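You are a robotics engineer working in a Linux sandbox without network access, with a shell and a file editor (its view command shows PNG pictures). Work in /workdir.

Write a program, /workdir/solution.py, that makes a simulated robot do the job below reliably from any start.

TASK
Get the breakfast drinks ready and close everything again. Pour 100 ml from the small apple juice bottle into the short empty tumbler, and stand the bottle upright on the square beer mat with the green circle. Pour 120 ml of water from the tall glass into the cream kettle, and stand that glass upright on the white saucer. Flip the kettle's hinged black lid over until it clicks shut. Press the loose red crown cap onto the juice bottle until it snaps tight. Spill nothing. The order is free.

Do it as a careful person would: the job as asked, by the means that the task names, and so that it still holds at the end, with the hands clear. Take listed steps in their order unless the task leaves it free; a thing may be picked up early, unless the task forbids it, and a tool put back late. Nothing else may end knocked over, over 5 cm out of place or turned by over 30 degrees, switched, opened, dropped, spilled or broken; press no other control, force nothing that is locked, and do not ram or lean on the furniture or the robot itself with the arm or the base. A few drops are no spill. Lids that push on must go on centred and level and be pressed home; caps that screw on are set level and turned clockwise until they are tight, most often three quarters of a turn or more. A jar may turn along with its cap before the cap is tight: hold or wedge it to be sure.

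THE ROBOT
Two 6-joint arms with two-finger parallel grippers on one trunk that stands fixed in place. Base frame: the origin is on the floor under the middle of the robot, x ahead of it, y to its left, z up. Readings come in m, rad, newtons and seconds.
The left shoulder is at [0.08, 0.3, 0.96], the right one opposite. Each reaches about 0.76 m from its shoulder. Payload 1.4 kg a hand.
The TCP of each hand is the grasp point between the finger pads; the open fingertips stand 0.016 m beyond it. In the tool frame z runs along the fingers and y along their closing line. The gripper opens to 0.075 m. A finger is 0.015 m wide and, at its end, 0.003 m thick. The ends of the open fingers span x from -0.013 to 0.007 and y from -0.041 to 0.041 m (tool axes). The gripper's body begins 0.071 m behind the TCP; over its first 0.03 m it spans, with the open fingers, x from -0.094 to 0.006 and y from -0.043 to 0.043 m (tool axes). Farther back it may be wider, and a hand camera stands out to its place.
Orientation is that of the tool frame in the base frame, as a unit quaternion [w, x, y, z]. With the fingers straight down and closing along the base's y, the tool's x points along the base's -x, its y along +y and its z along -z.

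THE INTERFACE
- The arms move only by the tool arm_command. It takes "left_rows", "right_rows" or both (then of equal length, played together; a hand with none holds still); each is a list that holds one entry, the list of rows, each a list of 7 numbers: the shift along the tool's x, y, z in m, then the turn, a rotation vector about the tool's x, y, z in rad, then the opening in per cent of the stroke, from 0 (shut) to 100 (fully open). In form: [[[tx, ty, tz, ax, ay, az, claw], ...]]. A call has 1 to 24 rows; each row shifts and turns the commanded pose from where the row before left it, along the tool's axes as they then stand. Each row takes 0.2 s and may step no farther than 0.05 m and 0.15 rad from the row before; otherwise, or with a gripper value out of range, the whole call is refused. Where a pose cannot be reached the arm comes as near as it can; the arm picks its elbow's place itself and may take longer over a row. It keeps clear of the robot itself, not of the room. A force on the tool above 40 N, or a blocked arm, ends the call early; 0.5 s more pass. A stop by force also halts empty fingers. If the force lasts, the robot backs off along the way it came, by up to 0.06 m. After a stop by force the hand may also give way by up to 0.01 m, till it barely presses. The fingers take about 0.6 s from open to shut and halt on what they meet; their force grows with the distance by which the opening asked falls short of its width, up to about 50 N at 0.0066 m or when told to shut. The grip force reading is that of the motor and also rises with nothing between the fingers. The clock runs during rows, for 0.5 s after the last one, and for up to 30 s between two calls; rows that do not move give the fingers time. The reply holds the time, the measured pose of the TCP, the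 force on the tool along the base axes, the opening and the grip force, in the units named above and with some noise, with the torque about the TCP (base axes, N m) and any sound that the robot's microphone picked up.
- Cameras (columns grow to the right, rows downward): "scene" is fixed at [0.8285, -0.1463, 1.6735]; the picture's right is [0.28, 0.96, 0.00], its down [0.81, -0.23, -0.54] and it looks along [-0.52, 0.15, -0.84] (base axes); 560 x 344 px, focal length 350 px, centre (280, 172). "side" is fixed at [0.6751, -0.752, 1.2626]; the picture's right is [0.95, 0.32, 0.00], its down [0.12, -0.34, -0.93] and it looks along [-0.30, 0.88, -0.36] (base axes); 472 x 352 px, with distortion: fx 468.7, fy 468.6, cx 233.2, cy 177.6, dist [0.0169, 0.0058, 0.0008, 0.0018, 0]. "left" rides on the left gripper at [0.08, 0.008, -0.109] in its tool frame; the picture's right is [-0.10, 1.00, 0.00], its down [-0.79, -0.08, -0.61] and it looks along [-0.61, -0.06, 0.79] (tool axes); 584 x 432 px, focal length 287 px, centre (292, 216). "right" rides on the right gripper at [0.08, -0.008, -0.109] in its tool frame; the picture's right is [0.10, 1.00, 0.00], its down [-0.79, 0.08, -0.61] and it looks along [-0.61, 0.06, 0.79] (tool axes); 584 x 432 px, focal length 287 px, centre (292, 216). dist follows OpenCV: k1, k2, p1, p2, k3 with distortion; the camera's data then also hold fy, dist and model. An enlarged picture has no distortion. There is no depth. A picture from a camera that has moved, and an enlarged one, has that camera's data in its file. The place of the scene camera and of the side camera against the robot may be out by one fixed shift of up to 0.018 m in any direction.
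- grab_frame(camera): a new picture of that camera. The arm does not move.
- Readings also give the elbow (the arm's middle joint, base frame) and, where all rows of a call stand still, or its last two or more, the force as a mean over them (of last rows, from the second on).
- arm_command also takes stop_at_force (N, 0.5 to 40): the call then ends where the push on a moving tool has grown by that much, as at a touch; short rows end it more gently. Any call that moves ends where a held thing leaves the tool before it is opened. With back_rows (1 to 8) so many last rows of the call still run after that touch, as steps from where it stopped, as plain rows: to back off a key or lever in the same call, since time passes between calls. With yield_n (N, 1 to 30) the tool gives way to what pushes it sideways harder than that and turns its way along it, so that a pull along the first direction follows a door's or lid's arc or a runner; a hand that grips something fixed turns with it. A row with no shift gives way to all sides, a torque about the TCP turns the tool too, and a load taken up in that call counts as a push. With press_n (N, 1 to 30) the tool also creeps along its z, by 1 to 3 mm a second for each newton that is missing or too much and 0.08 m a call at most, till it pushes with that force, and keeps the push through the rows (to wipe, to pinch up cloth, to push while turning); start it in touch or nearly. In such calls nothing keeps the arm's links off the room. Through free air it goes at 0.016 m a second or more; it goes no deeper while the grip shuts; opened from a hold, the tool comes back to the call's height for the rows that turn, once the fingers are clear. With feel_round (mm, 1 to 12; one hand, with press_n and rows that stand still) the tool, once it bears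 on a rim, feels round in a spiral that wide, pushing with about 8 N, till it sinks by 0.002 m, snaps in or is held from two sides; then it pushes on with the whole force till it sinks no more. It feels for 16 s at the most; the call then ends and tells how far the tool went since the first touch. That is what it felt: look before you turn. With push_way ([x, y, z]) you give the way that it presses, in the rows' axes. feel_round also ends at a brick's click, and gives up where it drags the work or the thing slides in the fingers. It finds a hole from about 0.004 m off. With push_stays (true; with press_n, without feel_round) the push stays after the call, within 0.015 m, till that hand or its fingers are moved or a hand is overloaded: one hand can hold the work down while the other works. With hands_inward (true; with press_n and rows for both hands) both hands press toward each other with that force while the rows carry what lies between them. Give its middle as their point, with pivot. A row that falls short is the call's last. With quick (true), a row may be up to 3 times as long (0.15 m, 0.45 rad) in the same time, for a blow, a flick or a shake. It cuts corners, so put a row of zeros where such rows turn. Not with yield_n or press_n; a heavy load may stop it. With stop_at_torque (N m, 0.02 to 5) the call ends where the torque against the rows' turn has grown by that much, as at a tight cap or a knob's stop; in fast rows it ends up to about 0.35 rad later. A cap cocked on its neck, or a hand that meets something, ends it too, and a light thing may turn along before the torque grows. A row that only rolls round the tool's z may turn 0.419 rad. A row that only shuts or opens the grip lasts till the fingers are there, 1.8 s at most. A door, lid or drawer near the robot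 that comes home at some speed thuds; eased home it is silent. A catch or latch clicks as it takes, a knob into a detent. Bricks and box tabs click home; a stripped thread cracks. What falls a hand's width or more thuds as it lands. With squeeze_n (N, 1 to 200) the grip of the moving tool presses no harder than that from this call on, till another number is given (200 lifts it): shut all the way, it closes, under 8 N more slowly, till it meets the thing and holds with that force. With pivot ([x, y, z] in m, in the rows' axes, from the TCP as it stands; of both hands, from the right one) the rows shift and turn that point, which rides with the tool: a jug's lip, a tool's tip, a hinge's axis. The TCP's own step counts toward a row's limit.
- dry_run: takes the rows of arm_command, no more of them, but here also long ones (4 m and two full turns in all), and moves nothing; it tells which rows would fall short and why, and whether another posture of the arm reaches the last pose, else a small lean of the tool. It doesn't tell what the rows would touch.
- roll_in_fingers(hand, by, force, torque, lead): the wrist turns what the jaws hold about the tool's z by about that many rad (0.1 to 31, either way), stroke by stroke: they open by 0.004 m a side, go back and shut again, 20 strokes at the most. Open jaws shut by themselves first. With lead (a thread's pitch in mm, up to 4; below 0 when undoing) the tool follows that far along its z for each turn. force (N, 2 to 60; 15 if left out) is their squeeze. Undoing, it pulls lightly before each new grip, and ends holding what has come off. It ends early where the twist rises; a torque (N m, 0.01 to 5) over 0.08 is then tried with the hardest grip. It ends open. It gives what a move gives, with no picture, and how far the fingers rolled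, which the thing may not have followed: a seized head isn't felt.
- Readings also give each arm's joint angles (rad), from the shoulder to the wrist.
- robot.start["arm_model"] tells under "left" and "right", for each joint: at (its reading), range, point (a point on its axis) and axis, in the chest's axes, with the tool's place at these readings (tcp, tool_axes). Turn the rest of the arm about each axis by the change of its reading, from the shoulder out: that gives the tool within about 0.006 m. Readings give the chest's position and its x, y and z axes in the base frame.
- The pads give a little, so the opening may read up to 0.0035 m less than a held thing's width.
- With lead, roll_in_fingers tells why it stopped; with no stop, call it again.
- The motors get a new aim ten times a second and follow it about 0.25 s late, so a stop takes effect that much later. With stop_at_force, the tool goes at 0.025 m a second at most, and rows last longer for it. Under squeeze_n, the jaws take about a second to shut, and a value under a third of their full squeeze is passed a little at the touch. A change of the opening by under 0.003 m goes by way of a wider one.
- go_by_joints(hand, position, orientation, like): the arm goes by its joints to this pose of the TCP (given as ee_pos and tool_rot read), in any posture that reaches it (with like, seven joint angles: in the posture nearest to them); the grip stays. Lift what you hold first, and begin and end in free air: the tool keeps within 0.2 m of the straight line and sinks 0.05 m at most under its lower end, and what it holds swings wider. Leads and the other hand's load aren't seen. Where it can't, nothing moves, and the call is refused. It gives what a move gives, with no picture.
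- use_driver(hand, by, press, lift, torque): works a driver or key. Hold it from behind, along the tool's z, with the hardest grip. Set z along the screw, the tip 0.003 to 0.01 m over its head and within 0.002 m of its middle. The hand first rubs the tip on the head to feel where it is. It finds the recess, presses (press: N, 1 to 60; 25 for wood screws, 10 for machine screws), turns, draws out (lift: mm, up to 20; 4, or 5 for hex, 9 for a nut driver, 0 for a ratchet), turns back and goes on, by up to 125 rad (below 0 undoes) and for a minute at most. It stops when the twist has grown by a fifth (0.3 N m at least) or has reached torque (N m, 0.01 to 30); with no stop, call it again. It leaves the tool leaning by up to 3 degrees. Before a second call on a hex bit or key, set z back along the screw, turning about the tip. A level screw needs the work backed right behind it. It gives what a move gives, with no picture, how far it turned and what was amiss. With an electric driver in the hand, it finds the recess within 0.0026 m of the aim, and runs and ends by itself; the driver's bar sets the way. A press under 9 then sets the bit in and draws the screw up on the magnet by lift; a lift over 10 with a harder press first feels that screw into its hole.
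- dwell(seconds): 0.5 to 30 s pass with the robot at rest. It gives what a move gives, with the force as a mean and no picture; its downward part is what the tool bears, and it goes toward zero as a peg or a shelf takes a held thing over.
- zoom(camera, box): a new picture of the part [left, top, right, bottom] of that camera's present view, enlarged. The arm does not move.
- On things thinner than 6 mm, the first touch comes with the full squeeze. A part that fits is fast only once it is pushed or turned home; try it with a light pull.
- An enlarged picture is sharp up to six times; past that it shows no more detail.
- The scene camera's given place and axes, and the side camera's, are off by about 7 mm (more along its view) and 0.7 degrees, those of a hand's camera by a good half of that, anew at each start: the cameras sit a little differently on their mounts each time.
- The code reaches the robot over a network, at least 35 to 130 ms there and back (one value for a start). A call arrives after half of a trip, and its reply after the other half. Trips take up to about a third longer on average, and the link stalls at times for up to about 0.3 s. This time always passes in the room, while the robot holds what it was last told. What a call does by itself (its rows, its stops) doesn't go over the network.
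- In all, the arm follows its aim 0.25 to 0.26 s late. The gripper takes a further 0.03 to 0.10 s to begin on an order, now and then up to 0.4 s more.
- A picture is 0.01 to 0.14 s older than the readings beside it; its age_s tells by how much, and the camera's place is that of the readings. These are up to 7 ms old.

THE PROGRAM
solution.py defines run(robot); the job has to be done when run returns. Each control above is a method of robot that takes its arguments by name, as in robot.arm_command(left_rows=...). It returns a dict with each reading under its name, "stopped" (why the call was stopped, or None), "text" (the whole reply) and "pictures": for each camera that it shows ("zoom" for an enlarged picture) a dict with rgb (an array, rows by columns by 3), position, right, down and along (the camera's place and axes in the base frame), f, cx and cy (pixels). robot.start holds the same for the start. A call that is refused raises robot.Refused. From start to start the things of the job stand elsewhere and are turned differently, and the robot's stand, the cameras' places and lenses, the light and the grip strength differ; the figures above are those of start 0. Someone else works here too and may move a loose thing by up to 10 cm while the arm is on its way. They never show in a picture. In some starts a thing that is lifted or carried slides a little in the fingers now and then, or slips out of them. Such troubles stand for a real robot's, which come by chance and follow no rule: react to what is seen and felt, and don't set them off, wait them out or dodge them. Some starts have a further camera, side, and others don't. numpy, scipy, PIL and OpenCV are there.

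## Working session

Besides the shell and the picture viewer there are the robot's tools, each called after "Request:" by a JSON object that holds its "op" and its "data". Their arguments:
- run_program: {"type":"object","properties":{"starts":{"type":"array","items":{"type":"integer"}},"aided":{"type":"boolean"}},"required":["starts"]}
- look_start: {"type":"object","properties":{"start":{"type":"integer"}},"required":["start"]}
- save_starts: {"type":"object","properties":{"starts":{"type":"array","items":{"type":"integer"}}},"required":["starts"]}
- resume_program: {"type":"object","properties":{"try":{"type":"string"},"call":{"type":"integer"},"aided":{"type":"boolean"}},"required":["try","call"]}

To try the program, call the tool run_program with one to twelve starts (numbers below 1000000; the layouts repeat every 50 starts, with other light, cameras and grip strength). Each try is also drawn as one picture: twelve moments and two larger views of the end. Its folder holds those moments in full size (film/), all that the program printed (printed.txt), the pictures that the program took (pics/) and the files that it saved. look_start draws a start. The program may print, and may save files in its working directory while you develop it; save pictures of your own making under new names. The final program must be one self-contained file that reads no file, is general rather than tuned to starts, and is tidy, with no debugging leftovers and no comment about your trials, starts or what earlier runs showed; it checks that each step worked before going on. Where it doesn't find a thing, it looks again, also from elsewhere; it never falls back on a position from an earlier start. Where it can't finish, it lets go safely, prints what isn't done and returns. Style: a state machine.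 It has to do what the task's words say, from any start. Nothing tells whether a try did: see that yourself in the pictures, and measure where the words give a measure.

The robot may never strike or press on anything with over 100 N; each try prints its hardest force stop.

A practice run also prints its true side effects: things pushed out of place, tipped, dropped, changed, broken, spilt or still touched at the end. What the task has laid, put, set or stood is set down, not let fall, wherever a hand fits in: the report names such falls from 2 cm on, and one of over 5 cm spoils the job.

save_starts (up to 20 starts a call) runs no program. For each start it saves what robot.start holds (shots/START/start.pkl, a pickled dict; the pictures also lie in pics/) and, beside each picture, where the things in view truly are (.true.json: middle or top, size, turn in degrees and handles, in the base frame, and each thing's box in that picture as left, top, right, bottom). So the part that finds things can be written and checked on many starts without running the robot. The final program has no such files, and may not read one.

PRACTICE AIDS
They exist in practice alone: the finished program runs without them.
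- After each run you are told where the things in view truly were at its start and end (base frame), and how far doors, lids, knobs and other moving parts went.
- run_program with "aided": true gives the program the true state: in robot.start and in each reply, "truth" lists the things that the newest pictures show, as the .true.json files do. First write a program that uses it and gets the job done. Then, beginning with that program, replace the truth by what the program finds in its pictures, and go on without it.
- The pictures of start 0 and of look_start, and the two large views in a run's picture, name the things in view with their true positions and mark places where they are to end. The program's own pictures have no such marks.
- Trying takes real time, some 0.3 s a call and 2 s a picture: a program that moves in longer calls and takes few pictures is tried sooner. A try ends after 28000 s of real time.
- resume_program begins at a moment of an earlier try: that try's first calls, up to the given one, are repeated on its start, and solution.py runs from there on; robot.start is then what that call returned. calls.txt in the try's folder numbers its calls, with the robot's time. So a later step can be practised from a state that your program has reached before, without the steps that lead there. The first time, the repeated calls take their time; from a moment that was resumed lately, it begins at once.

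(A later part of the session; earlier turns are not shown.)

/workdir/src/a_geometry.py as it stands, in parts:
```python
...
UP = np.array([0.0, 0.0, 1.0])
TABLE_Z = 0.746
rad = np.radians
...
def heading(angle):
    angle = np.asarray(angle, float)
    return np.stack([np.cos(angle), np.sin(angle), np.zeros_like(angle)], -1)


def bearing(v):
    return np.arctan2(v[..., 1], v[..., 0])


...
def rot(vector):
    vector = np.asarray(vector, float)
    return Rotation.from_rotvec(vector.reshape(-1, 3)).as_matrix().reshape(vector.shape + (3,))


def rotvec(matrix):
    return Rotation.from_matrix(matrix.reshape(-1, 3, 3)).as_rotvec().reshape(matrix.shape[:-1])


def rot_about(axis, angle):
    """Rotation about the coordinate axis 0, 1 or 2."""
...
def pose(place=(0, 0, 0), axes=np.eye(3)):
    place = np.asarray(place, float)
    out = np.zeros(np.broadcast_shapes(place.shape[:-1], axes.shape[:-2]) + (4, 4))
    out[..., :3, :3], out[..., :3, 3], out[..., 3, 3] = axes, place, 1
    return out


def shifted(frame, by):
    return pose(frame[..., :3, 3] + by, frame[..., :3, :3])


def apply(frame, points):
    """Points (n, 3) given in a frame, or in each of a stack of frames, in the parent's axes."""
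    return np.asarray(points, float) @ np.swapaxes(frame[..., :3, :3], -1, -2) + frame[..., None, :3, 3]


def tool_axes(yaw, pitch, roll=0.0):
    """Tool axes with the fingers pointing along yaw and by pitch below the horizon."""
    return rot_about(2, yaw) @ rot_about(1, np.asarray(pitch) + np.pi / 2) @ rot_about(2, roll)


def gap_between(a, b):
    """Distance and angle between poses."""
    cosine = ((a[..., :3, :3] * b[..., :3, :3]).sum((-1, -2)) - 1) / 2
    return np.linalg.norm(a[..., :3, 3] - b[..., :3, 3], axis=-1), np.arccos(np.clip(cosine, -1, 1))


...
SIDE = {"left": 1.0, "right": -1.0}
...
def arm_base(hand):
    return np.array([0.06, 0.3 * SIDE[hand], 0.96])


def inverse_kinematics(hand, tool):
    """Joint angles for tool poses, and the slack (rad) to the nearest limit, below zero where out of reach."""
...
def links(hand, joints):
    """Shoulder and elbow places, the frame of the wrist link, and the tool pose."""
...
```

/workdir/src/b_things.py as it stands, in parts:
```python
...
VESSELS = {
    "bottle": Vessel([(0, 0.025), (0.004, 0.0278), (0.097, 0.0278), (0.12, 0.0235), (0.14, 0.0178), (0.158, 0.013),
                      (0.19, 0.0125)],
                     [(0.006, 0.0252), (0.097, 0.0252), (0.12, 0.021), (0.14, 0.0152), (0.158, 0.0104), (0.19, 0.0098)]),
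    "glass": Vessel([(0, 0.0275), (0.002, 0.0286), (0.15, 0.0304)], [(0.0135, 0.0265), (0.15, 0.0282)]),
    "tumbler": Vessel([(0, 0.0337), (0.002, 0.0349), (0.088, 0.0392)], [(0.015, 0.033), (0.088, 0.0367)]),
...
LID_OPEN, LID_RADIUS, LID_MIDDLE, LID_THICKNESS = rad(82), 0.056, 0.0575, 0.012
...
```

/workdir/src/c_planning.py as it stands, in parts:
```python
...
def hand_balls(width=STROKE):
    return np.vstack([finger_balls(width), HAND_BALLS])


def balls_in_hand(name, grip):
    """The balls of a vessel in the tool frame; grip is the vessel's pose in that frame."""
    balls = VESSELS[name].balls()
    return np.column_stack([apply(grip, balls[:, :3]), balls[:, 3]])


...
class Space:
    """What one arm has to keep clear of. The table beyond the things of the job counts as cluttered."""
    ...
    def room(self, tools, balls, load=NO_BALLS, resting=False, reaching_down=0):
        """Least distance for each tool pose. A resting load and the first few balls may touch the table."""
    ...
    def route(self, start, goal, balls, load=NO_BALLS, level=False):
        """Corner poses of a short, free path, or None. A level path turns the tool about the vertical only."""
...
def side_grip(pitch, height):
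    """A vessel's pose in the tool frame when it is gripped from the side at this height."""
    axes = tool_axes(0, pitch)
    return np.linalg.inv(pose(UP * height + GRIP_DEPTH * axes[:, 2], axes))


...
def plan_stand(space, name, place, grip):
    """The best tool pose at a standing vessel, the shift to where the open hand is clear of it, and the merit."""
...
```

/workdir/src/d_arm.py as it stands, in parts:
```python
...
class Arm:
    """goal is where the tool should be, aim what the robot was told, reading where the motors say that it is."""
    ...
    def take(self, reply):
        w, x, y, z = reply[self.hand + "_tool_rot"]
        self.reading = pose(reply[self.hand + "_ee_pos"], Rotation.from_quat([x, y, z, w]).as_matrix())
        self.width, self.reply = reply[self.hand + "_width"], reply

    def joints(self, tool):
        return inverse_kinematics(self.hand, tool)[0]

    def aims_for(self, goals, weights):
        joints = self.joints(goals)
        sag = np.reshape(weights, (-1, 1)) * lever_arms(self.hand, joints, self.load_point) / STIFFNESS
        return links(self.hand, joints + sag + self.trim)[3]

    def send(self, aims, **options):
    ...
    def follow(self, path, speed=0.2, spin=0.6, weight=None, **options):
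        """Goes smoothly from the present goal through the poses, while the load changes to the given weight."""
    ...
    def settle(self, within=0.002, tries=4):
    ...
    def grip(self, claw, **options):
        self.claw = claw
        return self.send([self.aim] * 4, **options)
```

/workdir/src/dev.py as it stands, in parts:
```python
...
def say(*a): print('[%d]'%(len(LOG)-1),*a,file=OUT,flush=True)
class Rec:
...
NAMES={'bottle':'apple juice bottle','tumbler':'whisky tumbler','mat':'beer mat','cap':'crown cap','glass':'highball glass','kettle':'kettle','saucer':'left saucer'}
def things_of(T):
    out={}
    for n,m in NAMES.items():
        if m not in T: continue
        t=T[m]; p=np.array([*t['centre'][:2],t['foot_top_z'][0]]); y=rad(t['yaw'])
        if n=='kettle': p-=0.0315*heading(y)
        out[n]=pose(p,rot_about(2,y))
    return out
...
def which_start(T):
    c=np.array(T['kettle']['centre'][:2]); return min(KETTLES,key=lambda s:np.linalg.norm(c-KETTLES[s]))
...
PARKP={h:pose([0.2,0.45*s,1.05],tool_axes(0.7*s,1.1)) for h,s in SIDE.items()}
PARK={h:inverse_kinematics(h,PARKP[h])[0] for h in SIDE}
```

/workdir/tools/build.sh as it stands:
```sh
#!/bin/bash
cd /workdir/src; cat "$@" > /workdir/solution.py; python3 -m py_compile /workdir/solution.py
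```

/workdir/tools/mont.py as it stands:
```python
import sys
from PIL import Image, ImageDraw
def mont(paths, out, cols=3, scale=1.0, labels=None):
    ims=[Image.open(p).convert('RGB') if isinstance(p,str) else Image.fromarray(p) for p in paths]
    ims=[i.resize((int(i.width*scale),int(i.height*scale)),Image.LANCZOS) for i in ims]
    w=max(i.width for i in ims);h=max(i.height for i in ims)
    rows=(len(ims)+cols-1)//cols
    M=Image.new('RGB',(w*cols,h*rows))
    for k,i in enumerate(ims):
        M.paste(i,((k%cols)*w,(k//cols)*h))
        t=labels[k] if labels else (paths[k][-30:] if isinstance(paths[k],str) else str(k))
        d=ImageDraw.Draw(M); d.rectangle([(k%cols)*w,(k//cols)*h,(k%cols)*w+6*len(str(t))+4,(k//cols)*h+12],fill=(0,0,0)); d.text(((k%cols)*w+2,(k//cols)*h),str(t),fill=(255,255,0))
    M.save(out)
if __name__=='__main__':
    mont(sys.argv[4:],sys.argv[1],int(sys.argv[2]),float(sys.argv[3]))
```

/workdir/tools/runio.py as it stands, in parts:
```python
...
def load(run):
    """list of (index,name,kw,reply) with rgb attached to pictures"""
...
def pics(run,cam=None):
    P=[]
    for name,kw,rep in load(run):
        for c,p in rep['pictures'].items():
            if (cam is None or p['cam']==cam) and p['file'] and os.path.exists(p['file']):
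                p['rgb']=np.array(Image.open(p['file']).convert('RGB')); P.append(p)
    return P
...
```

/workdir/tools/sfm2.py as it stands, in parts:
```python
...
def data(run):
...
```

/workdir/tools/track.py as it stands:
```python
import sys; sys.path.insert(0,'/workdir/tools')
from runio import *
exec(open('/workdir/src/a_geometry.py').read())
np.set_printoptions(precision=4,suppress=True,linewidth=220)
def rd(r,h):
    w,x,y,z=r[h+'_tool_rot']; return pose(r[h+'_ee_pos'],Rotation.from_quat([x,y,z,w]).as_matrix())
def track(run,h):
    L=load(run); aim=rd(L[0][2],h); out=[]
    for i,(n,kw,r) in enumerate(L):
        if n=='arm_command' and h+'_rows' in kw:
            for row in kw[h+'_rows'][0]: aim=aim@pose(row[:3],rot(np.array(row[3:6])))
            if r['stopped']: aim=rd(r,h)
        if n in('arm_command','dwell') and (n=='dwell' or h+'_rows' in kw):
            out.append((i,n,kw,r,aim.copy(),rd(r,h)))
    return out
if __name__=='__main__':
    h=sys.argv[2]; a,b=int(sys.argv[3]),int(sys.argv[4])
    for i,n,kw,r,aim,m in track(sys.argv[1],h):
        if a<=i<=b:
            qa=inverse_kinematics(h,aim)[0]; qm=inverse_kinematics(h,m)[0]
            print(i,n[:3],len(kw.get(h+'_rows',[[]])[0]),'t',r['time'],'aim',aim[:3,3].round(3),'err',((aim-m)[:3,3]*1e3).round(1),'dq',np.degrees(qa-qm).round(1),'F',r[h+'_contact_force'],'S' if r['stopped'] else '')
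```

Request:
{"op": "resume_program", "data": {"try": "008_start1", "call": 20, "aided": true}}

```text
start 1: the program ran to its end; ended at 59 s after 2 calls; force stops 0; side effects: cocktail glass tipped; cocktail glass is still touched; cocktail glass does not stay where it was left; picture: runs/009_start1/film.png
truly, at the start (base frame, m): apple juice bottle middle [0.444, 0.188, 0.841], turned -75.0 degrees; whisky tumbler middle [0.571, 0.162, 0.79], turned 123.0 degrees; beer mat middle [0.416, 0.303, 0.747], turned -80.0 degrees; highball glass middle [0.545, 0.047, 0.821], turned -138.0 degrees; kettle middle [0.553, -0.143, 0.844], turned 23.0 degrees; left saucer middle [0.281, -0.187, 0.753], turned -2.0 degrees; kettle lid middle [0.573, -0.134, 1.002], turned to 81.8 degrees (shut 0.0, open 82.0); crown cap middle [0.3, 0.11, 0.75], turned 90.0 degrees; kettle switch middle [0.613, -0.222, 0.768], turned to 0.0 degrees (shut 0.0, open 14.0); table menu middle [0.77, 0.19, 0.816], turned -90.0 degrees
truly, at the end (base frame, m): apple juice bottle middle [0.444, 0.188, 0.841], turned -75.0 degrees; whisky tumbler middle [0.571, 0.162, 0.79], turned 123.0 degrees; beer mat middle [0.416, 0.303, 0.747], turned -80.0 degrees; highball glass middle [0.461, -0.206, 0.968], turned -157.0 degrees; kettle middle [0.553, -0.143, 0.844], turned 23.0 degrees; left saucer middle [0.281, -0.187, 0.753], turned -2.0 degrees; kettle lid middle [0.573, -0.134, 1.002], turned to 81.8 degrees (shut 0.0, open 82.0); kettle switch middle [0.613, -0.222, 0.768], turned to 0.0 degrees (shut 0.0, open 14.0); crown cap middle [0.3, 0.11, 0.75], turned 90.0 degrees; pepper pot middle [0.79, 0.02, 0.785], turned 90.0 degrees
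truly, parts that move: kettle lid turns from 0 (shut) to 82 (open) degrees: 81.8 at the start, 81.8 to 81.8 on the way, 81.8 at the end; kettle switch turns from 0 (shut) to 14 (open) degrees: 0 at the start, 0 to 0 on the way, 0 at the end
```

```bash
cd /workdir; cat runs/009_start1/out.txt | cut -c1-220; python3 - <<'E'
import sys; sys.path.insert(0,'tools')
from track import *
# true-vs-read error for the marginal cases, from the held vessel's truth
for d,h,idx in (('008_start1','left',[12,18,19,20]),('007_start10','right',[21,22,24,25]),('007_start7','right',[102,103,104]),('007_start8','right',[108,111,109]),('008_start0','right',[19,18]),('008_start7','right',[13,15]),('008_start10','left',[12,14,16,18,19,20])):
    for i,n,kw,r,aim,m in track(d,h):
        if i in idx:
            print(d,i,'lag %.1f %.1f'%(1e3*gap_between(aim,m)[0],np.degrees(gap_between(aim,m)[1])),np.degrees(inverse_kinematics(h,aim)[0]-inverse_kinematics(h,m)[0]).round(1),r[h+'_contact_force'],r[h+'_wrist_torque'],len(kw[h+'_rows'][0]))
E
```

```text
[0] start None 56.1 [0.4819, -0.2162, 1.0258] [0.869, 0.698, 0.0, 1.325, -0.199, 1.726, 1.0] [5.2, -6.7, -3.9]
[1] still None 57.3 [0.4822, -0.2162, 1.0252] [0.869, 0.698, 0.0, 1.325, -0.201, 1.726, 1.002] [3.1, -3.4, -2.0]
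[2]    REPLY arm_command stopped in row 5 (left hand): the arm was blocked; the commanded pose is now the measured one ['stops so far: 1', 'stopped in row 5 (left hand): the arm was blocked; the commanded pose is now the
[2] yield up stopped in row 5 (left hand): the arm was blocked; the commanded pose is now the measured one 59.4 [0.4748, -0.2058, 0.995] [0.869, 0.707, 0.0, 1.297, -0.033, 1.731, 0.977] [0.2, -0.6, -2.3]
008_start1 12 lag 56.0 9.0 [-0.  -2.6 -1.9 -4.4  0.7 -0.3] [-0.4, 0.8, -8.2] [-0.07, -0.13, -0.02] 8
008_start1 18 lag 55.9 9.6 [ 0.  -2.1 -1.8 -5.7  0.5 -0. ] [-0.6, 0.4, -6.1] [0.0, -0.01, -0.01] 15
008_start1 19 lag 52.0 8.2 [-0.4 -1.4 -1.7 -5.1  0.4  0.2] [-7.9, 14.4, -9.9] [-0.18, -0.09, 0.03] 19
008_start1 20 lag 56.7 9.5 [ 0.2 -2.2 -0.5 -6.3 -0.5 -1.9] [7.2, -7.1, -1.9] [0.23, -0.06, -0.04] 16
007_start10 21 lag 65.9 10.1 [-0.2 -2.7 -1.9 -5.5  0.1  0.1] [-0.3, 0.2, -7.4] [0.03, 0.0, 0.02] 1
007_start10 22 lag 64.1 9.9 [-0.2 -2.6 -1.6 -5.6  0.1  0.2] [0.5, 2.0, -6.3] [0.0, 0.03, -0.03] 1
007_start10 24 lag 48.1 7.3 [ 0.2 -0.7 -3.  -3.6 -0.2 -0.6] [-6.8, -14.7, -7.5] [0.21, -0.08, 0.03] 14
007_start10 25 lag 76.3 10.5 [ 0.1 -3.2 -2.1 -5.2  0.2  0.1] [9.5, 17.5, -4.3] [-0.05, 0.02, 0.08] 1
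007_start7 102 lag 72.7 11.1 [-0.1 -2.9 -2.2 -6.1  0.2 -0.2] [0.9, 1.7, -5.8] [-0.06, 0.09, -0.08] 1
007_start7 103 lag 73.3 11.2 [-0.3 -3.  -2.  -6.3  0.3 -0. ] [1.0, 0.1, -7.4] [0.0, 0.04, 0.04] 1
007_start7 104 lag 70.2 11.0 [-0.3 -3.  -1.5 -6.6  0.4  0.1] [3.9, 4.8, -7.1] [-0.04, 0.07, -0.01] 1
007_start8 108 lag 67.5 11.5 [ 0.5 -2.1 -2.1 -6.5 -0.5 -2.4] [-4.6, -3.0, -4.5] [0.18, 0.21, 0.0] 1
007_start8 109 lag 65.5 11.3 [ 0.5 -1.9 -2.1 -6.7 -0.6 -2.2] [-7.0, -2.0, -5.0] [0.16, 0.2, 0.0] 1
007_start8 111 lag 63.8 11.4 [ 0.5 -1.9 -1.5 -7.1 -0.7 -3. ] [-4.0, -1.5, -3.4] [0.18, 0.16, -0.02] 8
008_start0 18 lag 35.2 7.3 [-0.2 -0.9 -2.2 -3.6  1.3 -0.7] [-2.1, 1.8, -6.4] [0.05, 0.02, -0.11] 22
008_start0 19 lag 57.1 11.0 [ 0.3 -2.7 -0.6 -6.9 -0.8 -2.2] [10.1, -1.1, -0.7] [0.17, 0.21, 0.05] 14
008_start7 13 lag 64.6 10.6 [-0.1 -2.2 -1.6 -6.8 -0.  -0. ] [-0.7, -1.0, -5.0] [-0.02, 0.02, -0.03] 15
008_start7 15 lag 67.0 10.7 [-0.1 -2.4 -1.9 -6.4 -0.  -0.1] [-0.8, -0.8, -6.0] [0.02, 0.02, -0.01] 15
008_start10 12 lag 25.9 5.9 [-0.1 -0.7 -0.7 -4.4 -0.8  0. ] [0.2, -1.5, -3.0] [0.05, -0.04, 0.04] 15
008_start10 14 lag 28.4 6.4 [-0.  -0.5 -0.7 -5.2 -0.7 -0.2] [-0.6, 0.2, -2.2] [-0.05, -0.03, 0.0] 15
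008_start10 16 lag 26.5 6.1 [-0.1 -0.6 -0.6 -4.8 -0.7 -0.1] [0.5, -0.8, -3.2] [0.02, 0.02, 0.05] 15
008_start10 18 lag 49.7 8.3 [-0.1 -0.4 -3.5 -4.2  0.6 -0.2] [-3.7, 7.3, -5.4] [0.14, 0.02, -0.07] 15
008_start10 19 lag 40.7 7.7 [ 0.3 -0.7 -0.7 -6.4 -1.2 -2.1] [1.3, -0.3, -0.5] [0.21, -0.07, 0.03] 14
008_start10 20 lag 45.3 8.0 [ 0.4 -1.  -1.1 -6.1 -1.3 -2.2] [-0.1, -0.9, -2.8] [0.17, -0.1, 0.03] 2
```

```bash
cd /workdir; cat > src/exp7.py <<'E'
def run(robot):
    robot=Rec(robot); A={h:Arm(robot,h) for h in SIDE}
    for h in SIDE: A[h].follow([shifted(A[h].aim,[-0.08,0,0.1]),PARKP[h]])
    robot.grab_frame(camera='scene'); S=which_start(robot.T)
    W=things_of(robot.T); name,h={1:('glass','left'),8:('bottle','left'),10:('bottle','right'),7:('glass','right')}[S]; V=VESSELS[name]; a=A[h]
    g=side_grip(rad(21),0.085); gi=np.linalg.inv(g)
    sp=Space(h,W,LID_OPEN,PARK,[name]); full=Space(h,W,LID_OPEN,PARK)
    tool,away,m=plan_stand(sp,name,W[name][:3,3],g); say(m)
    a.follow(full.route(a.goal,shifted(tool,away),hand_balls())); a.settle()
    a.follow([tool],speed=0.06); a.settle()
    a.grip(0); a.load_point=apply(g,[[0,0,0.065]])[0]; a.trim=np.zeros(6); a.weight=4.7
    def goto(goal):
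        aim=a.aims_for(goal[None],[a.weight])[0]; q=Rotation.from_matrix(aim[:3,:3]).as_quat()
        r=robot.go_by_joints(hand=h,position=[float(v) for v in aim[:3,3]],orientation=[float(v) for v in np.roll(q,1)]); a.take(r); a.goal,a.aim=goal,aim; return r
    for dz in (0.01,0.08,0.2,0.3): goto(shifted(tool,dz*UP))
    rng=np.random.default_rng(S); n=0; D=[]
    while n<30:
        p=rng.uniform([0.33,-0.25,1.12],[0.72,0.35,1.22]); yaw=bearing(p-arm_base(h))+rng.uniform(-0.9,0.9)
        v=pose(p-0.06*UP,rot(heading(yaw+rng.choice([-1,1])*rng.uniform(1.1,2.0))*-rad(rng.choice([0,0,25,45])))@rot_about(2,yaw))
        if rng.random()<0.5:
            way=yaw+rng.choice([-1,1])*rng.uniform(1.0,1.6); v=pose(p-0.06*UP,rot(heading(way+np.pi/2)*rad(45))@rot_about(2,yaw))
        goal=v@gi
        if inverse_kinematics(h,goal)[1]<0.15 or inverse_kinematics(h,a.aims_for(goal[None],[a.weight])[0])[1]<0.1: continue
        if sp.room(np.array([goal,shifted(goal,-0.06*UP)]),hand_balls(0.06),balls_in_hand(name,g)).min()<0.025 or np.abs(a.joints(goal)-a.joints(a.goal)).max()>1.1: continue
        n+=1
        try: r0=goto(goal)
        except robot.Refused as e: say('refused',e); continue
        t0=r0['time']; aim=a.aim
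        r1=a.send([aim]*2); read=a.reading; t=dict(robot.T[NAMES[name]])
        r2=a.send([shifted(aim,0.001*UP),aim]) if not r1['stopped'] else r1
        D.append((aim,read,t,bool(r0['stopped']),bool(r1['stopped']),bool(r2['stopped'])))
    pickle.dump((h,g,name,D),open('data.pkl','wb'))
E
tools/build.sh a_geometry.py b_things.py c_planning.py dev.py d_arm.py exp7.py
```

```text
(no output)
```

Request:
{"op": "run_program", "data": {"starts": [1,8,10], "aided": true}}

```text
start 1: the program ran to its end; ended at 112 s after 98 calls; force stops 0; side effects: spilled 5 ml or g; cocktail glass is still touched; something was spilt; picture: runs/010_start1/film.png
truly, at the start (base frame, m): apple juice bottle middle [0.444, 0.188, 0.841], turned -75.0 degrees; whisky tumbler middle [0.571, 0.162, 0.79], turned 123.0 degrees; beer mat middle [0.416, 0.303, 0.747], turned -80.0 degrees; highball glass middle [0.545, 0.047, 0.821], turned -138.0 degrees; kettle middle [0.553, -0.143, 0.844], turned 23.0 degrees; left saucer middle [0.281, -0.187, 0.753], turned -2.0 degrees; kettle lid middle [0.573, -0.134, 1.002], turned to 81.8 degrees (shut 0.0, open 82.0); crown cap middle [0.3, 0.11, 0.75], turned 90.0 degrees; kettle switch middle [0.613, -0.222, 0.768], turned to 0.0 degrees (shut 0.0, open 14.0); table menu middle [0.77, 0.19, 0.816], turned -90.0 degrees
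truly, at the end (base frame, m): apple juice bottle middle [0.444, 0.188, 0.841], turned -75.0 degrees; whisky tumbler middle [0.571, 0.162, 0.79], turned 123.0 degrees; beer mat middle [0.416, 0.303, 0.747], turned -80.0 degrees; highball glass middle [0.464, 0.073, 1.2], turned -173.0 degrees; kettle middle [0.553, -0.143, 0.844], turned 23.0 degrees; left saucer middle [0.281, -0.187, 0.753], turned -2.0 degrees; kettle lid middle [0.573, -0.134, 1.002], turned to 81.8 degrees (shut 0.0, open 82.0)
truly, parts that move: kettle lid turns from 0 (shut) to 82 (open) degrees: 81.8 at the start, 81.8 to 81.8 on the way, 81.8 at the end; kettle switch turns from 0 (shut) to 14 (open) degrees: 0 at the start, 0 to 0 on the way, 0 at the end

start 8: the program ran to its end; ended at 114 s after 99 calls; force stops 0; side effects: apple juice bottle tipped; apple juice bottle is still touched; picture: runs/010_start8/film.png
truly, at the start (base frame, m): apple juice bottle middle [0.673, 0.133, 0.841], turned -159.0 degrees; whisky tumbler middle [0.628, 0.272, 0.79], turned 112.0 degrees; beer mat middle [0.421, 0.262, 0.747], turned 117.0 degrees; highball glass middle [0.395, -0.008, 0.821], turned 30.0 degrees; kettle middle [0.595, -0.08, 0.844], turned 90.0 degrees; left saucer middle [0.431, -0.208, 0.753], turned -103.0 degrees; kettle lid middle [0.594, -0.058, 1.002], turned to 81.8 degrees (shut 0.0, open 82.0); crown cap middle [0.4, 0.11, 0.75], turned 90.0 degrees; kettle switch middle [0.691, -0.055, 0.768], turned to 0.0 degrees (shut 0.0, open 14.0)
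truly, at the end (base frame, m): apple juice bottle middle [0.409, 0.158, 1.149], turned -159.0 degrees; whisky tumbler middle [0.628, 0.272, 0.79], turned 112.0 degrees; beer mat middle [0.421, 0.262, 0.747], turned 117.0 degrees; highball glass middle [0.395, -0.008, 0.821], turned 30.0 degrees; kettle middle [0.595, -0.08, 0.844], turned 90.0 degrees; left saucer middle [0.431, -0.208, 0.753], turned -103.0 degrees; kettle lid middle [0.594, -0.058, 1.002], turned to 81.8 degrees (shut 0.0, open 82.0); crown cap middle [0.4, 0.11, 0.75], turned 90.0 degrees
truly, parts that move: kettle lid turns from 0 (shut) to 82 (open) degrees: 81.8 at the start, 81.8 to 81.8 on the way, 81.8 at the end; kettle switch turns from 0 (shut) to 14 (open) degrees: 0 at the start, 0 to 0 on the way, 0 at the end

start 10: the program ran to its end; ended at 118 s after 103 calls; force stops 0; side effects: apple juice bottle is still touched; picture: runs/010_start10/film.png
truly, at the start (base frame, m): apple juice bottle middle [0.501, 0.098, 0.841], turned 13.0 degrees; whisky tumbler middle [0.545, 0.238, 0.79], turned 32.0 degrees; beer mat middle [0.347, 0.276, 0.747], turned -132.0 degrees; highball glass middle [0.291, 0.014, 0.821], turned -136.0 degrees; kettle middle [0.61, -0.106, 0.844], turned 1.0 degrees; left saucer middle [0.373, -0.167, 0.753], turned 25.0 degrees; kettle lid middle [0.632, -0.105, 1.002], turned to 81.8 degrees (shut 0.0, open 82.0); crown cap middle [0.3, 0.11, 0.75], turned 90.0 degrees; kettle switch middle [0.636, -0.202, 0.768], turned to 0.0 degrees (shut 0.0, open 14.0); table menu middle [0.77, 0.19, 0.816], turned -90.0 degrees
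truly, at the end (base frame, m): apple juice bottle middle [0.35, 0.037, 1.208], turned 62.0 degrees; whisky tumbler middle [0.545, 0.238, 0.79], turned 32.0 degrees; beer mat middle [0.347, 0.276, 0.747], turned -132.0 degrees; highball glass middle [0.291, 0.014, 0.821], turned -136.0 degrees; kettle middle [0.61, -0.106, 0.844], turned 1.0 degrees; left saucer middle [0.373, -0.167, 0.753], turned 25.0 degrees; kettle lid middle [0.632, -0.105, 1.002], turned to 81.8 degrees (shut 0.0, open 82.0)
truly, parts that move: kettle lid turns from 0 (shut) to 82 (open) degrees: 81.8 at the start, 81.8 to 81.8 on the way, 81.8 at the end; kettle switch turns from 0 (shut) to 14 (open) degrees: 0 at the start, 0 to 0 on the way, 0 at the end
```

```bash
cd /workdir; python3 - <<'E'
import sys; sys.path.insert(0,'tools')
from track import *
for s in (1,8,10):
    h,g,name,D=pickle.load(open('runs/010_start%d/data.pkl'%s,'rb'))
    print(s,h,name,[sum(d[k] for d in D) for k in (3,4,5)],len(D))
    D.sort(key=lambda d:-gap_between(d[0],d[1])[1])
    for aim,m,t,a,b,c in D[:12]+[d for d in D[12:] if d[3] or d[4] or d[5]]:
        print('  %d%d%d lag %.1f %.1f'%(a,b,c,1e3*gap_between(aim,m)[0],np.degrees(gap_between(aim,m)[1])),np.degrees(inverse_kinematics(h,aim)[0]-inverse_kinematics(h,m)[0]).round(1),'tilt',t['tilt'],'%.0f'%np.degrees(np.arccos((m@g)[2,2])))
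L=load('010_start1'); T=[r['time'] for n,kw,r in L if 'time' in r]; N=[n for n,kw,r in L if 'time' in r]
print([(round(T[i]-T[i-1],1)) for i in range(1,len(T)) if N[i]=='go_by_joints']); print([r['text'] for n,kw,r in L if n=='go_by_joints'][5][-300:])
E
```

```text
1 left glass [0, 0, 0] 28
  000 lag 55.5 9.8 [-0.1 -1.  -2.2 -6.6  0.4  0.5] tilt 31 45
  000 lag 52.7 9.5 [-0.3 -2.9 -0.9 -5.2 -0.5 -1.2] tilt 46 45
  000 lag 39.9 8.5 [ 0.1 -1.9 -0.6 -5.9 -0.2  0. ] tilt 14 25
  000 lag 44.6 8.4 [ 0.2 -1.2 -2.1 -4.5  0.7 -1.3] tilt 45 46
  000 lag 36.3 8.1 [-0.  -1.8 -0.3 -5.6  0.3  1.6] tilt 47 45
  000 lag 43.4 8.1 [ 0.1 -2.2 -0.9 -4.8 -0.2  0.3] tilt 17 0
  000 lag 35.8 7.9 [ 0.3 -1.3 -0.7 -5.3  0.6 -0.9] tilt 45 47
  000 lag 46.6 7.8 [-0.2 -0.9 -2.1 -4.6 -0.5 -1.5] tilt 47 45
  000 lag 37.1 7.7 [-0.  -1.  -0.8 -5.5 -0.  -1.5] tilt 48 46
  000 lag 45.7 7.7 [ 0.2 -1.6 -2.  -4.1  0.3  0. ] tilt 11 1
  000 lag 41.9 7.6 [-0.5 -1.4 -1.  -5.  -0.4 -1.3] tilt 47 45
  000 lag 32.2 7.1 [ 0.  -1.3 -0.8 -4.5 -0.1  1.4] tilt 47 46
8 left bottle [0, 2, 2] 29
  011 lag 90.8 15.7 [ -0.2  -3.1  -1.4 -11.    0.7   2.1] tilt 44 42
  011 lag 77.3 15.3 [ -0.1  -2.2  -2.1 -10.9  -0.1   0.4] tilt 15 19
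  000 lag 47.8 8.9 [ 0.2 -3.3  0.3 -5.8  0.2 -0.7] tilt 42 46
  000 lag 49.1 8.7 [-0.2 -1.2 -2.3 -5.1 -0.5  0.2] tilt 22 26
  000 lag 51.3 8.6 [ 0.1 -2.7 -0.9 -5.   0.3  0.4] tilt 5 0
  000 lag 48.4 8.4 [-0.2 -2.6 -1.1 -4.7 -0.2  0.3] tilt 6 0
  000 lag 45.1 8.0 [-0.1 -2.2 -1.1 -4.8 -0.5 -0.4] tilt 43 46
  000 lag 38.6 7.9 [ 0.1 -1.9 -0.2 -5.5  0.6 -0.7] tilt 41 46
  000 lag 36.6 7.7 [ 0.1 -1.3 -1.  -5.2 -0.2  1.1] tilt 47 45
  000 lag 41.6 7.4 [-0.4 -0.8 -1.8 -4.7 -0.6 -0.5] tilt 42 46
  000 lag 35.3 7.3 [-0.1 -1.4 -1.4 -4.6  1.1  0.4] tilt 50 46
  000 lag 37.3 7.1 [ 0.2 -1.5 -0.5 -5.2  0.2  0.7] tilt 24 27
10 right bottle [0, 0, 0] 30
  000 lag 61.6 10.8 [-0.4 -3.  -0.8 -6.3 -0.2 -1.6] tilt 47 44
  000 lag 46.3 9.2 [-0.1 -2.5 -0.7 -5.4 -0.3 -1.5] tilt 47 45
  000 lag 49.0 9.1 [ 0.1 -2.3 -0.7 -5.7  0.6  1.3] tilt 39 45
  000 lag 51.2 9.0 [-0.4 -2.2 -1.9 -4.8 -0.3 -0.3] tilt 4 1
  000 lag 42.4 8.5 [-0.1 -2.1 -0.5 -5.8 -0.4 -1.6] tilt 48 45
  000 lag 46.1 8.5 [-0.2 -1.8 -1.  -5.6  0.4  1.4] tilt 40 45
  000 lag 35.1 7.9 [-0.1 -1.9 -0.8 -4.9  1.7 -0.3] tilt 4 0
  000 lag 39.7 7.9 [ 0.2 -1.7 -0.7 -5.6 -1.1 -1.6] tilt 49 45
  000 lag 42.2 7.8 [-0.1 -1.3 -1.6 -4.7 -0.4 -0.1] tilt 30 26
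  000 lag 38.4 7.7 [ 0.4 -2.1 -0.7 -5.1 -0.1  0.3] tilt 5 0
  000 lag 43.2 7.5 [-0.5 -1.3 -1.7 -4.6 -0.4 -0.9] tilt 5 2
  000 lag 41.6 7.5 [ 0.1 -2.1 -0.3 -5.1 -0.3  0.1] tilt 6 1
[0.9, 0.9, 0.9, 1.1, 1.0, 1.1, 1.1, 1.1, 1.2, 1.3, 1.2, 1.0, 1.3, 1.3, 1.1, 1.2, 1.2, 1.5, 1.0, 1.2, 1.3, 1.1, 1.1, 1.2, 1.5, 1.2, 1.5, 1.0, 1.2, 1.1, 1.1, 1.2]
t_wrist_torque: [0.01, 0.04, -0.04]
right_width: 0.0751
right_finger_force: 0.2
right_joint angles: [-0.843, -0.461, 0.0, 1.913, 1.232, 1.51, -0.124]
right_elbow: [-0.0062, -0.2271, 1.1946]
chest position: [-0.0001, 0.0001, 0.96]
chest axes: [[1.0, 0.0, -0.0001], [0.0, 1.0, 0.0], [0.0001, 0.0, 1.0]]
```

```bash
cd /workdir; python3 - <<'E'
import sys; sys.path.insert(0,'tools')
from track import *
L=load('010_start8'); h='left'
out=[]
for i,(n,kw,r) in enumerate(L[:-2]):
    if n=='go_by_joints' and L[i+1][0]=='arm_command':
        aim=pose(kw['position'],Rotation.from_quat(np.roll(kw['orientation'],-1)).as_matrix()); m=rd(r,h)
        e=rotvec(m[:3,:3].T@aim[:3,:3])
        out.append((np.degrees(gap_between(aim,m)[1]),'%d lag %.1f %.1f'%(bool(L[i+1][2]['stopped']),1e3*gap_between(aim,m)[0],np.degrees(gap_between(aim,m)[1])),np.degrees(inverse_kinematics(h,aim)[0]-inverse_kinematics(h,m)[0]).round(1),'tool-frame rot',np.degrees(e).round(1),inverse_kinematics(h,m)[0].round(2),r[h+'_contact_force']))
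for o in sorted(out,key=lambda o:-o[0])[:12]: print(*o[1:])
E
```

```text
0 lag 58.2 9.4 [ 0.6 -3.5 -0.7 -5.2  0.5  0.5] tool-frame rot [-1.3 -9.3  1.1] [-0.38  0.42  0.96  0.57 -0.08  0.02] [13.6, -6.9, 2.6]
1 lag 57.2 9.3 [ 1.3 -2.  -0.8 -6.   1.3  1.2] tool-frame rot [-8.3 -4.   1.5] [-1.07  0.57  1.13  0.09 -0.07  0.83] [-0.7, -1.5, -3.5]
0 lag 49.3 8.7 [-0.2 -1.2 -2.3 -5.1 -0.5  0.2] tool-frame rot [ 0.3 -7.5  4.4] [ 0.15  0.11  1.9  -0.52 -0.51  0.05] [-4.9, -0.2, -6.8]
0 lag 48.3 8.4 [-0.2 -2.6 -1.1 -4.7 -0.   0.3] tool-frame rot [ 1.2 -8.  -2.3] [-0.64  0.22  1.24  0.5   0.32 -0.13] [7.5, -4.8, 1.8]
1 lag 42.9 8.3 [ 0.  -1.5 -1.1 -5.6 -0.2  0.3] tool-frame rot [ 0.5 -8.   2.2] [-0.29 -0.51  2.12 -0.13 -0.23 -0.04] [4.4, 0.4, 1.3]
0 lag 36.5 7.8 [ 0.  -1.4 -0.9 -5.3 -0.3  1.2] tool-frame rot [-5.8 -4.9  1.8] [-0.75 -0.51  1.9   0.54 -0.08  0.88] [3.8, -2.0, 1.4]
0 lag 42.5 7.7 [-0.2 -2.2 -0.8 -4.8 -0.6 -0.4] tool-frame rot [ 5.9 -4.8  1.2] [-0.26  0.17  1.34  0.46 -0.19 -0.78] [7.7, -2.7, 1.7]
0 lag 47.9 7.4 [-0.6 -1.2 -3.1 -3.  -1.3 -1.1] tool-frame rot [ 6.3 -3.9  0.4] [-0.21  0.48  0.92  0.61 -0.16 -0.77] [-2.0, 2.2, -9.4]
0 lag 42.1 7.4 [-0.4 -0.8 -1.9 -4.6 -0.5 -0.6] tool-frame rot [ 6.1 -4.1 -0.9] [-0.52  0.09  1.49  0.24  0.05 -0.85] [-6.7, 4.0, -10.4]
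0 lag 35.3 7.3 [-0.1 -1.4 -1.4 -4.6  1.1  0.4] tool-frame rot [-5.1 -4.6 -2.7] [-0.34 -0.46  2.13  0.27  0.43  0.69] [3.6, -2.9, -2.4]
0 lag 36.5 7.3 [ 0.2 -2.2  0.3 -5.2  0.1 -0.7] tool-frame rot [ 5.7 -4.2 -1.9] [-0.23  0.41  0.81  0.92  0.16 -0.97] [9.6, -2.6, 4.7]
0 lag 36.2 7.3 [ 0.  -0.9 -2.3 -4.2 -0.8 -0.2] tool-frame rot [ 1.3 -3.6  6.2] [-0.54  0.57  1.31 -0.45 -1.03 -0.15] [-7.3, 4.9, -6.8]
```

```bash
cd /workdir; cat > /tmp/fit2.py <<'E'
import sys; sys.path.insert(0,'/workdir/tools')
from track import *
from scipy.optimize import least_squares
exec(open('/workdir/src/b_things.py').read())
K=np.array([80,80,80,10,10,10.])
def lever_arms(hand, joints, point):
    nudged = joints[..., None, :] + 1e-4 * np.vstack([np.zeros(6), np.eye(6)])
    heights = apply(links(hand, nudged)[3], [point])[..., 0, 2]
    return (heights[..., 1:] - heights[..., :1]) / 1e-4
for s in (1,8,10):
    h,g,name,D=pickle.load(open('runs/010_start%d/data.pkl'%s,'rb')); H=VESSELS[name].height
    blocked=[d for d in D if d[4]]; D=[d for d in D if not d[4]]
    M=np.array([d[1] for d in D]); A=np.array([d[0] for d in D]); q=inverse_kinematics(h,M)[0]; C=np.array([d[2]['centre'] for d in D]); T=np.array([d[2]['tilt'] for d in D]); n=len(D)
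    lv=lever_arms(h,q,[0,0,0]); dq=inverse_kinematics(h,A)[0]-q
    for mode in ('off','off+flex'):
        def true(x): return links(h,q+x[:6]-(lv*4.7*np.r_[[x[12]]*3,[x[13]]*3] if mode!='off' else 0))[3]
        def res(x):
            V=true(x)@pose(x[6:9],rot(x[9:12]))@pose([0,0,0],rot_about(1,x[14:]))@g
            return np.r_[((apply(V,[[0,0,H/2]])[:,0]-C)/0.001).ravel(),(np.degrees(np.arccos(V[:,2,2]))-T)/0.5,x[14:]/0.15,x[:6]/0.06,x[6:9]/0.008,x[9:12]/0.08,x[12:14]/0.05]
        r=least_squares(res,np.zeros(14+n)+1e-4,loss='soft_l1'); x=r.x; e=res(x)
        tl=np.degrees(gap_between(A,true(x))[1])
        print(s,mode,'rms mm %.1f tilt %.1f'%(e[:3*n].std(),e[3*n:4*n].std()*.5),'off',np.degrees(x[:6]).round(1),'grip',(x[6:9]*1e3).round(1),np.degrees(x[9:12]).round(1),'flex',x[12:14],'true rot lag top',np.sort(tl)[::-1][:4].round(1),'hand err',np.degrees(gap_between(M,true(x))[1]).mean().round(1),(1e3*gap_between(M,true(x))[0]).mean().round(1))
    print('   pivot',np.degrees(x[14:]).round(0))
E
OMP_NUM_THREADS=1 python3 /tmp/fit2.py
```

```text
1 off rms mm 4.7 tilt 0.1 off [ 0.3  1.9 -1.3  3.7  4.5 -2. ] grip [  3.1  -8.3 -14. ] [-1.9  6.8 -1.8] flex [-0.  0.] true rot lag top [15.  14.9 14.2 13.7] hand err 6.7 21.5
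1 off+flex rms mm 4.5 tilt 0.1 off [ 0.4  0.7 -1.4 -0.2  4.5 -2.2] grip [ 5.9 -8.4 -9.6] [-1.6  8.9 -2.1] flex [0.0028 0.0746] true rot lag top [15.4 14.7 13.8 13.8] hand err 6.4 19.6
   pivot [ -5. -16.  -8.  -0. -11.  -7.  -4.  -3.  -1.  -2.   4.   0.  -0.  -2.   0.   1.  -0.   5.   4.   4.   9.  10.   4.   8.   5.   4.   6.   6.]
8 off rms mm 3.5 tilt 0.1 off [ 0.4  1.8 -0.5  2.4  1.   1.5] grip [-16.    1.1  -5.5] [3.2 0.3 2.6] flex [-0.  0.] true rot lag top [13.1 12.8 12.3 12.1] hand err 4.2 20.1
8 off+flex rms mm 3.3 tilt 0.1 off [ 0.4  1.9 -0.4  0.4  1.5  1.1] grip [-14.4   0.9  -3. ] [-0.1  1.   1.9] flex [-0.0026  0.0509] true rot lag top [13.1 12.8 12.7 12.6] hand err 4.3 18.8
   pivot [ -0.   1.   8.  -1.   1.  -1.  -1.   1.  -1.   3.   2.   0. -24.   3.  -2.  -1. -30.  -1.   1.  -1.  -1.   3.  -1.  -1.   5.   1.   6.]
10 off rms mm 2.7 tilt 0.2 off [ 0.4  1.2 -0.6  1.  -1.8 -0.7] grip [12.6 -2.5 -2.1] [ 7.8 -4.3 -0.5] flex [0. 0.] true rot lag top [12.  11.2 10.5 10.4] hand err 2.1 9.3
10 off+flex rms mm 2.7 tilt 0.1 off [ 0.4  0.8 -0.8 -0.4 -1.6 -1. ] grip [13.8 -2.2 -0.6] [ 5.8 -3.4 -1.1] flex [0.0015 0.0301] true rot lag top [12.3 11.6 10.5 10.5] hand err 2.1 7.9
   pivot [ -1.  11.  -0.  -1.   0.   3.   2.  -1.   0.  -0.  -0.  -1.  -1.  -6. -18.   2.   0.  -2.  -2.  -2.  -2.  -1.  -1.  -1.  -1.  -0.   1.   8.  -1.   0.]
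```

```bash
cd /workdir; cat > src/exp8.py <<'E'
def run(robot):
    robot=Rec(robot); A={h:Arm(robot,h) for h in SIDE}
    for h in SIDE: A[h].follow([shifted(A[h].aim,[-0.08,0,0.1]),PARKP[h]])
    robot.grab_frame(camera='scene'); S=which_start(robot.T); W=things_of(robot.T)
    h={1:'left',8:'left',10:'right',7:'right'}[S]; a=A[h]; full=Space(h,W,LID_OPEN,PARK)
    c=np.array([[x,y,TABLE_Z+0.05] for x in np.arange(W['cap'][0,3]-0.03,0.66,0.02) for y in np.arange(W['cap'][1,3]-0.33,W['cap'][1,3]+0.2,0.02)])
    T=pose(c,tool_axes(bearing(c-arm_base(h)),rad(52))); room=np.minimum(np.minimum(full.room(T,hand_balls(0)),0.04),np.min([np.linalg.norm(c[:,:2]-W[n][:2,3],axis=1) for n in ('mat','saucer','cap')],0)-0.06)-0.02*np.linalg.norm(c-arm_base(h),axis=1)
    top=T[room.argmax()]; a.grip(0); a.follow(full.route(a.goal,top,hand_balls(0))); low=shifted(top,-0.038*UP); a.load_point=np.array([0,0,0.016])
    def goto(goal):
        q=Rotation.from_matrix(goal[:3,:3]).as_quat()
        a.take(robot.go_by_joints(hand=h,position=[float(v) for v in goal[:3,3]],orientation=[float(v) for v in np.roll(q,1)])); a.goal=a.aim=goal; a.weight=0.
    def tell(w): say(w,'lag %.1f %.1f'%(1e3*gap_between(a.aim,a.reading)[0],np.degrees(gap_between(a.aim,a.reading)[1])),np.degrees(a.joints(a.aim)-a.joints(a.reading)).round(1),a.reading[:3,3],a.reply[h+'_contact_force'],a.reply['stopped'])
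    a.follow([low],speed=0.04)
    for w in np.arange(3,24,0.75):
        a.follow([low],weight=-w); tell('press %g'%w)
        if a.reply['stopped']: break
    for o in (dict(quick=True),dict(stop_at_torque=5),dict(stop_at_force=40),dict(pivot=[0,0,0.01]),{}):
        goto(top); a.follow([low],speed=0.04)
        try: a.follow([low],weight=-w-1.5,**o); tell(str(o))
        except robot.Refused as e: say(e)
    goto(top)
E
tools/build.sh a_geometry.py b_things.py c_planning.py dev.py d_arm.py exp8.py
```

```text
(no output)
```

Request:
{"op": "run_program", "data": {"starts": [8,7], "aided": true}}

```text
start 8: the program ran to its end; ended at 91 s after 55 calls; force stops 0; side effects: none; picture: runs/011_start8/film.png
truly, at the start (base frame, m): apple juice bottle middle [0.673, 0.133, 0.841], turned -159.0 degrees; whisky tumbler middle [0.628, 0.272, 0.79], turned 112.0 degrees; beer mat middle [0.421, 0.262, 0.747], turned 117.0 degrees; highball glass middle [0.395, -0.008, 0.821], turned 30.0 degrees; kettle middle [0.595, -0.08, 0.844], turned 90.0 degrees; left saucer middle [0.431, -0.208, 0.753], turned -103.0 degrees; kettle lid middle [0.594, -0.058, 1.002], turned to 81.8 degrees (shut 0.0, open 82.0); crown cap middle [0.4, 0.11, 0.75], turned 90.0 degrees; kettle switch middle [0.691, -0.055, 0.768], turned to 0.0 degrees (shut 0.0, open 14.0)
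truly, at the end (base frame, m): apple juice bottle middle [0.673, 0.133, 0.841], turned -159.0 degrees; whisky tumbler middle [0.628, 0.272, 0.79], turned 112.0 degrees; beer mat middle [0.421, 0.262, 0.747], turned 117.0 degrees; highball glass middle [0.395, -0.008, 0.821], turned 30.0 degrees; kettle middle [0.595, -0.08, 0.844], turned 90.0 degrees; left saucer middle [0.431, -0.208, 0.753], turned -103.0 degrees; kettle lid middle [0.594, -0.058, 1.002], turned to 81.8 degrees (shut 0.0, open 82.0); crown cap middle [0.4, 0.11, 0.75], turned 90.0 degrees; kettle switch middle [0.691, -0.055, 0.768], turned to 0.0 degrees (shut 0.0, open 14.0); table menu middle [0.87, 0.19, 0.816], turned -90.0 degrees; salt cellar middle [0.89, 0.07, 0.785], turned 90.0 degrees; pepper pot middle [0.89, 0.02, 0.785], turned 90.0 degrees
truly, parts that move: kettle lid turns from 0 (shut) to 82 (open) degrees: 81.8 at the start, 81.8 to 81.8 on the way, 81.8 at the end; kettle switch turns from 0 (shut) to 14 (open) degrees: 0 at the start, 0 to 0 on the way, 0 at the end

start 7: the program ran to its end; ended at 94 s after 55 calls; force stops 0; side effects: none; picture: runs/011_start7/film.png
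truly, at the start (base frame, m): apple juice bottle middle [0.581, 0.233, 0.841], turned 47.0 degrees; whisky tumbler middle [0.777, 0.165, 0.79], turned 159.0 degrees; beer mat middle [0.382, 0.214, 0.747], turned 30.0 degrees; highball glass middle [0.515, 0.091, 0.821], turned 120.0 degrees; kettle middle [0.591, -0.15, 0.844], turned -174.0 degrees; left saucer middle [0.366, -0.145, 0.753], turned -170.0 degrees; kettle lid middle [0.569, -0.153, 1.002], turned to 81.8 degrees (shut 0.0, open 82.0); crown cap middle [0.4, 0.11, 0.75], turned 90.0 degrees; kettle switch middle [0.557, -0.056, 0.768], turned to 0.0 degrees (shut 0.0, open 14.0)
truly, at the end (base frame, m): apple juice bottle middle [0.581, 0.233, 0.841], turned 47.0 degrees; whisky tumbler middle [0.777, 0.165, 0.79], turned 159.0 degrees; beer mat middle [0.382, 0.214, 0.747], turned 30.0 degrees; highball glass middle [0.515, 0.091, 0.821], turned 120.0 degrees; kettle middle [0.591, -0.15, 0.844], turned -174.0 degrees; left saucer middle [0.366, -0.145, 0.753], turned -170.0 degrees; kettle lid middle [0.569, -0.153, 1.002], turned to 81.8 degrees (shut 0.0, open 82.0); crown cap middle [0.4, 0.11, 0.75], turned 90.0 degrees; kettle switch middle [0.557, -0.056, 0.768], turned to 0.0 degrees (shut 0.0, open 14.0)
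truly, parts that move: kettle lid turns from 0 (shut) to 82 (open) degrees: 81.8 at the start, 81.8 to 81.8 on the way, 81.8 at the end; kettle switch turns from 0 (shut) to 14 (open) degrees: 0 at the start, 0 to 0 on the way, 0 at the end
```

```bash
cd /workdir; for s in 8 7; do grep -v REPLY runs/011_start$s/out.txt | tail -9 | cut -c1-175; done
```

```text
[31] press 21 lag 136.6 23.7 [-0.   7.5  4.4 11.8 -0.7 -0. ] [0.484  0.1839 0.7603] [-1.8, 0.2, 26.0] None
[32] press 21.75 lag 140.8 24.7 [ 0.1  7.7  4.3 12.7 -0.8  0.1] [0.4836 0.1835 0.7596] [0.3, -0.9, 25.3] None
[33] press 22.5 lag 144.2 25.7 [ 0.1  7.9  4.2 13.5 -0.6 -0. ] [0.4827 0.1835 0.7586] [-0.5, 1.1, 26.8] None
[34] press 23.25 lag 148.7 26.6 [-0.1  8.1  4.3 14.1 -0.7 -0.1] [0.4829 0.1846 0.7582] [0.8, -1.1, 27.8] None
[38] {'quick': True} lag 158.2 27.8 [ 0.1  8.3  5.3 14.2 -0.4  0. ] [0.4827 0.1821 0.7577] [-0.7, 1.0, 26.9] None
[42] {'stop_at_torque': 5} lag 0.0 0.0 [0. 0. 0. 0. 0. 0.] [0.4951 0.1792 0.7734] [-3.5, 1.6, 5.7] stopped in row 15 (left hand): the arm was blocked (hand on something outsid
[46] {'stop_at_force': 40} lag 158.7 28.1 [ 0.1  8.2  5.3 14.6 -0.3  0. ] [0.4833 0.1819 0.7577] [2.0, -0.3, 28.4] None
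[50] {'pivot': [0, 0, 0.01]} lag 0.0 0.0 [0. 0. 0. 0. 0. 0.] [0.4969 0.1785 0.7733] [-4.3, 1.0, 5.6] stopped in row 15 (left hand): the arm was blocked (hand on something outs
[54] {} lag 0.0 0.0 [0. 0. 0. 0. 0. 0.] [0.4964 0.1784 0.7734] [-5.1, 2.0, 6.6] stopped in row 15 (left hand): the arm was blocked (hand on something outside); the commanded p
[31] press 21 lag 127.0 23.7 [ 0.   6.2  3.5 14.   0.3  0.2] [ 0.3671 -0.0441  0.7564] [-0.4, -1.0, 23.4] None
[32] press 21.75 lag 130.9 24.4 [ 0.   6.3  3.8 14.3  0.3  0.2] [ 0.3667 -0.0442  0.7558] [-0.5, -0.6, 22.9] None
[33] press 22.5 lag 134.5 25.0 [-0.   6.3  4.1 14.5  0.4  0.2] [ 0.3662 -0.0444  0.7549] [-0.1, 0.7, 23.1] None
[34] press 23.25 lag 137.8 25.7 [-0.1  6.4  4.2 15.2  0.3  0.3] [ 0.3655 -0.0446  0.7537] [-0.4, 0.0, 22.7] None
[38] {'quick': True} lag 0.0 0.0 [0. 0. 0. 0. 0. 0.] [ 0.3741 -0.0383  0.7621] [-0.1, 0.2, 3.1] stopped in row 15 (right hand): the arm was blocked (hand on something outside)
[42] {'stop_at_torque': 5} lag 0.0 0.0 [0. 0. 0. 0. 0. 0.] [ 0.3747 -0.0361  0.7635] [0.4, 0.9, 4.0] stopped in row 15 (right hand): the arm was blocked (hand on something out
[46] {'stop_at_force': 40} lag 0.0 0.0 [0. 0. 0. 0. 0. 0.] [ 0.3733 -0.0377  0.762 ] [-0.8, -0.6, 3.6] stopped in row 15 (right hand): the arm was blocked (hand on something o
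[50] {'pivot': [0, 0, 0.01]} lag 0.0 0.0 [0. 0. 0. 0. 0. 0.] [ 0.3733 -0.0384  0.7623] [-0.8, -0.8, 4.7] stopped in row 15 (right hand): the arm was blocked (hand on something
[54] {} lag 0.0 0.0 [0. 0. 0. 0. 0. 0.] [ 0.3745 -0.0369  0.7626] [-0.2, 0.4, 3.2] stopped in row 15 (right hand): the arm was blocked (hand on something outside); the command
```

```bash
cd /workdir; python3 - <<'E'
import sys; sys.path.insert(0,'tools')
from runio import *
from mont import mont
ims=[];lab=[]
for r in ('007_start7','007_start8','007_start10'):
    P=[p for p in pics(r) if p['cam'] in('left','right') and p['i']>0]
    for k in (8,10,12,13,14,15):
        p=P[k]; ims.append(np.ascontiguousarray(p['rgb'][::-1,::-1][:, 70:514])); lab.append(r[4:]+' %d'%p['i'])
mont(ims,'view/a.png',6,0.7,lab)
E
```

```text
(no output)
```

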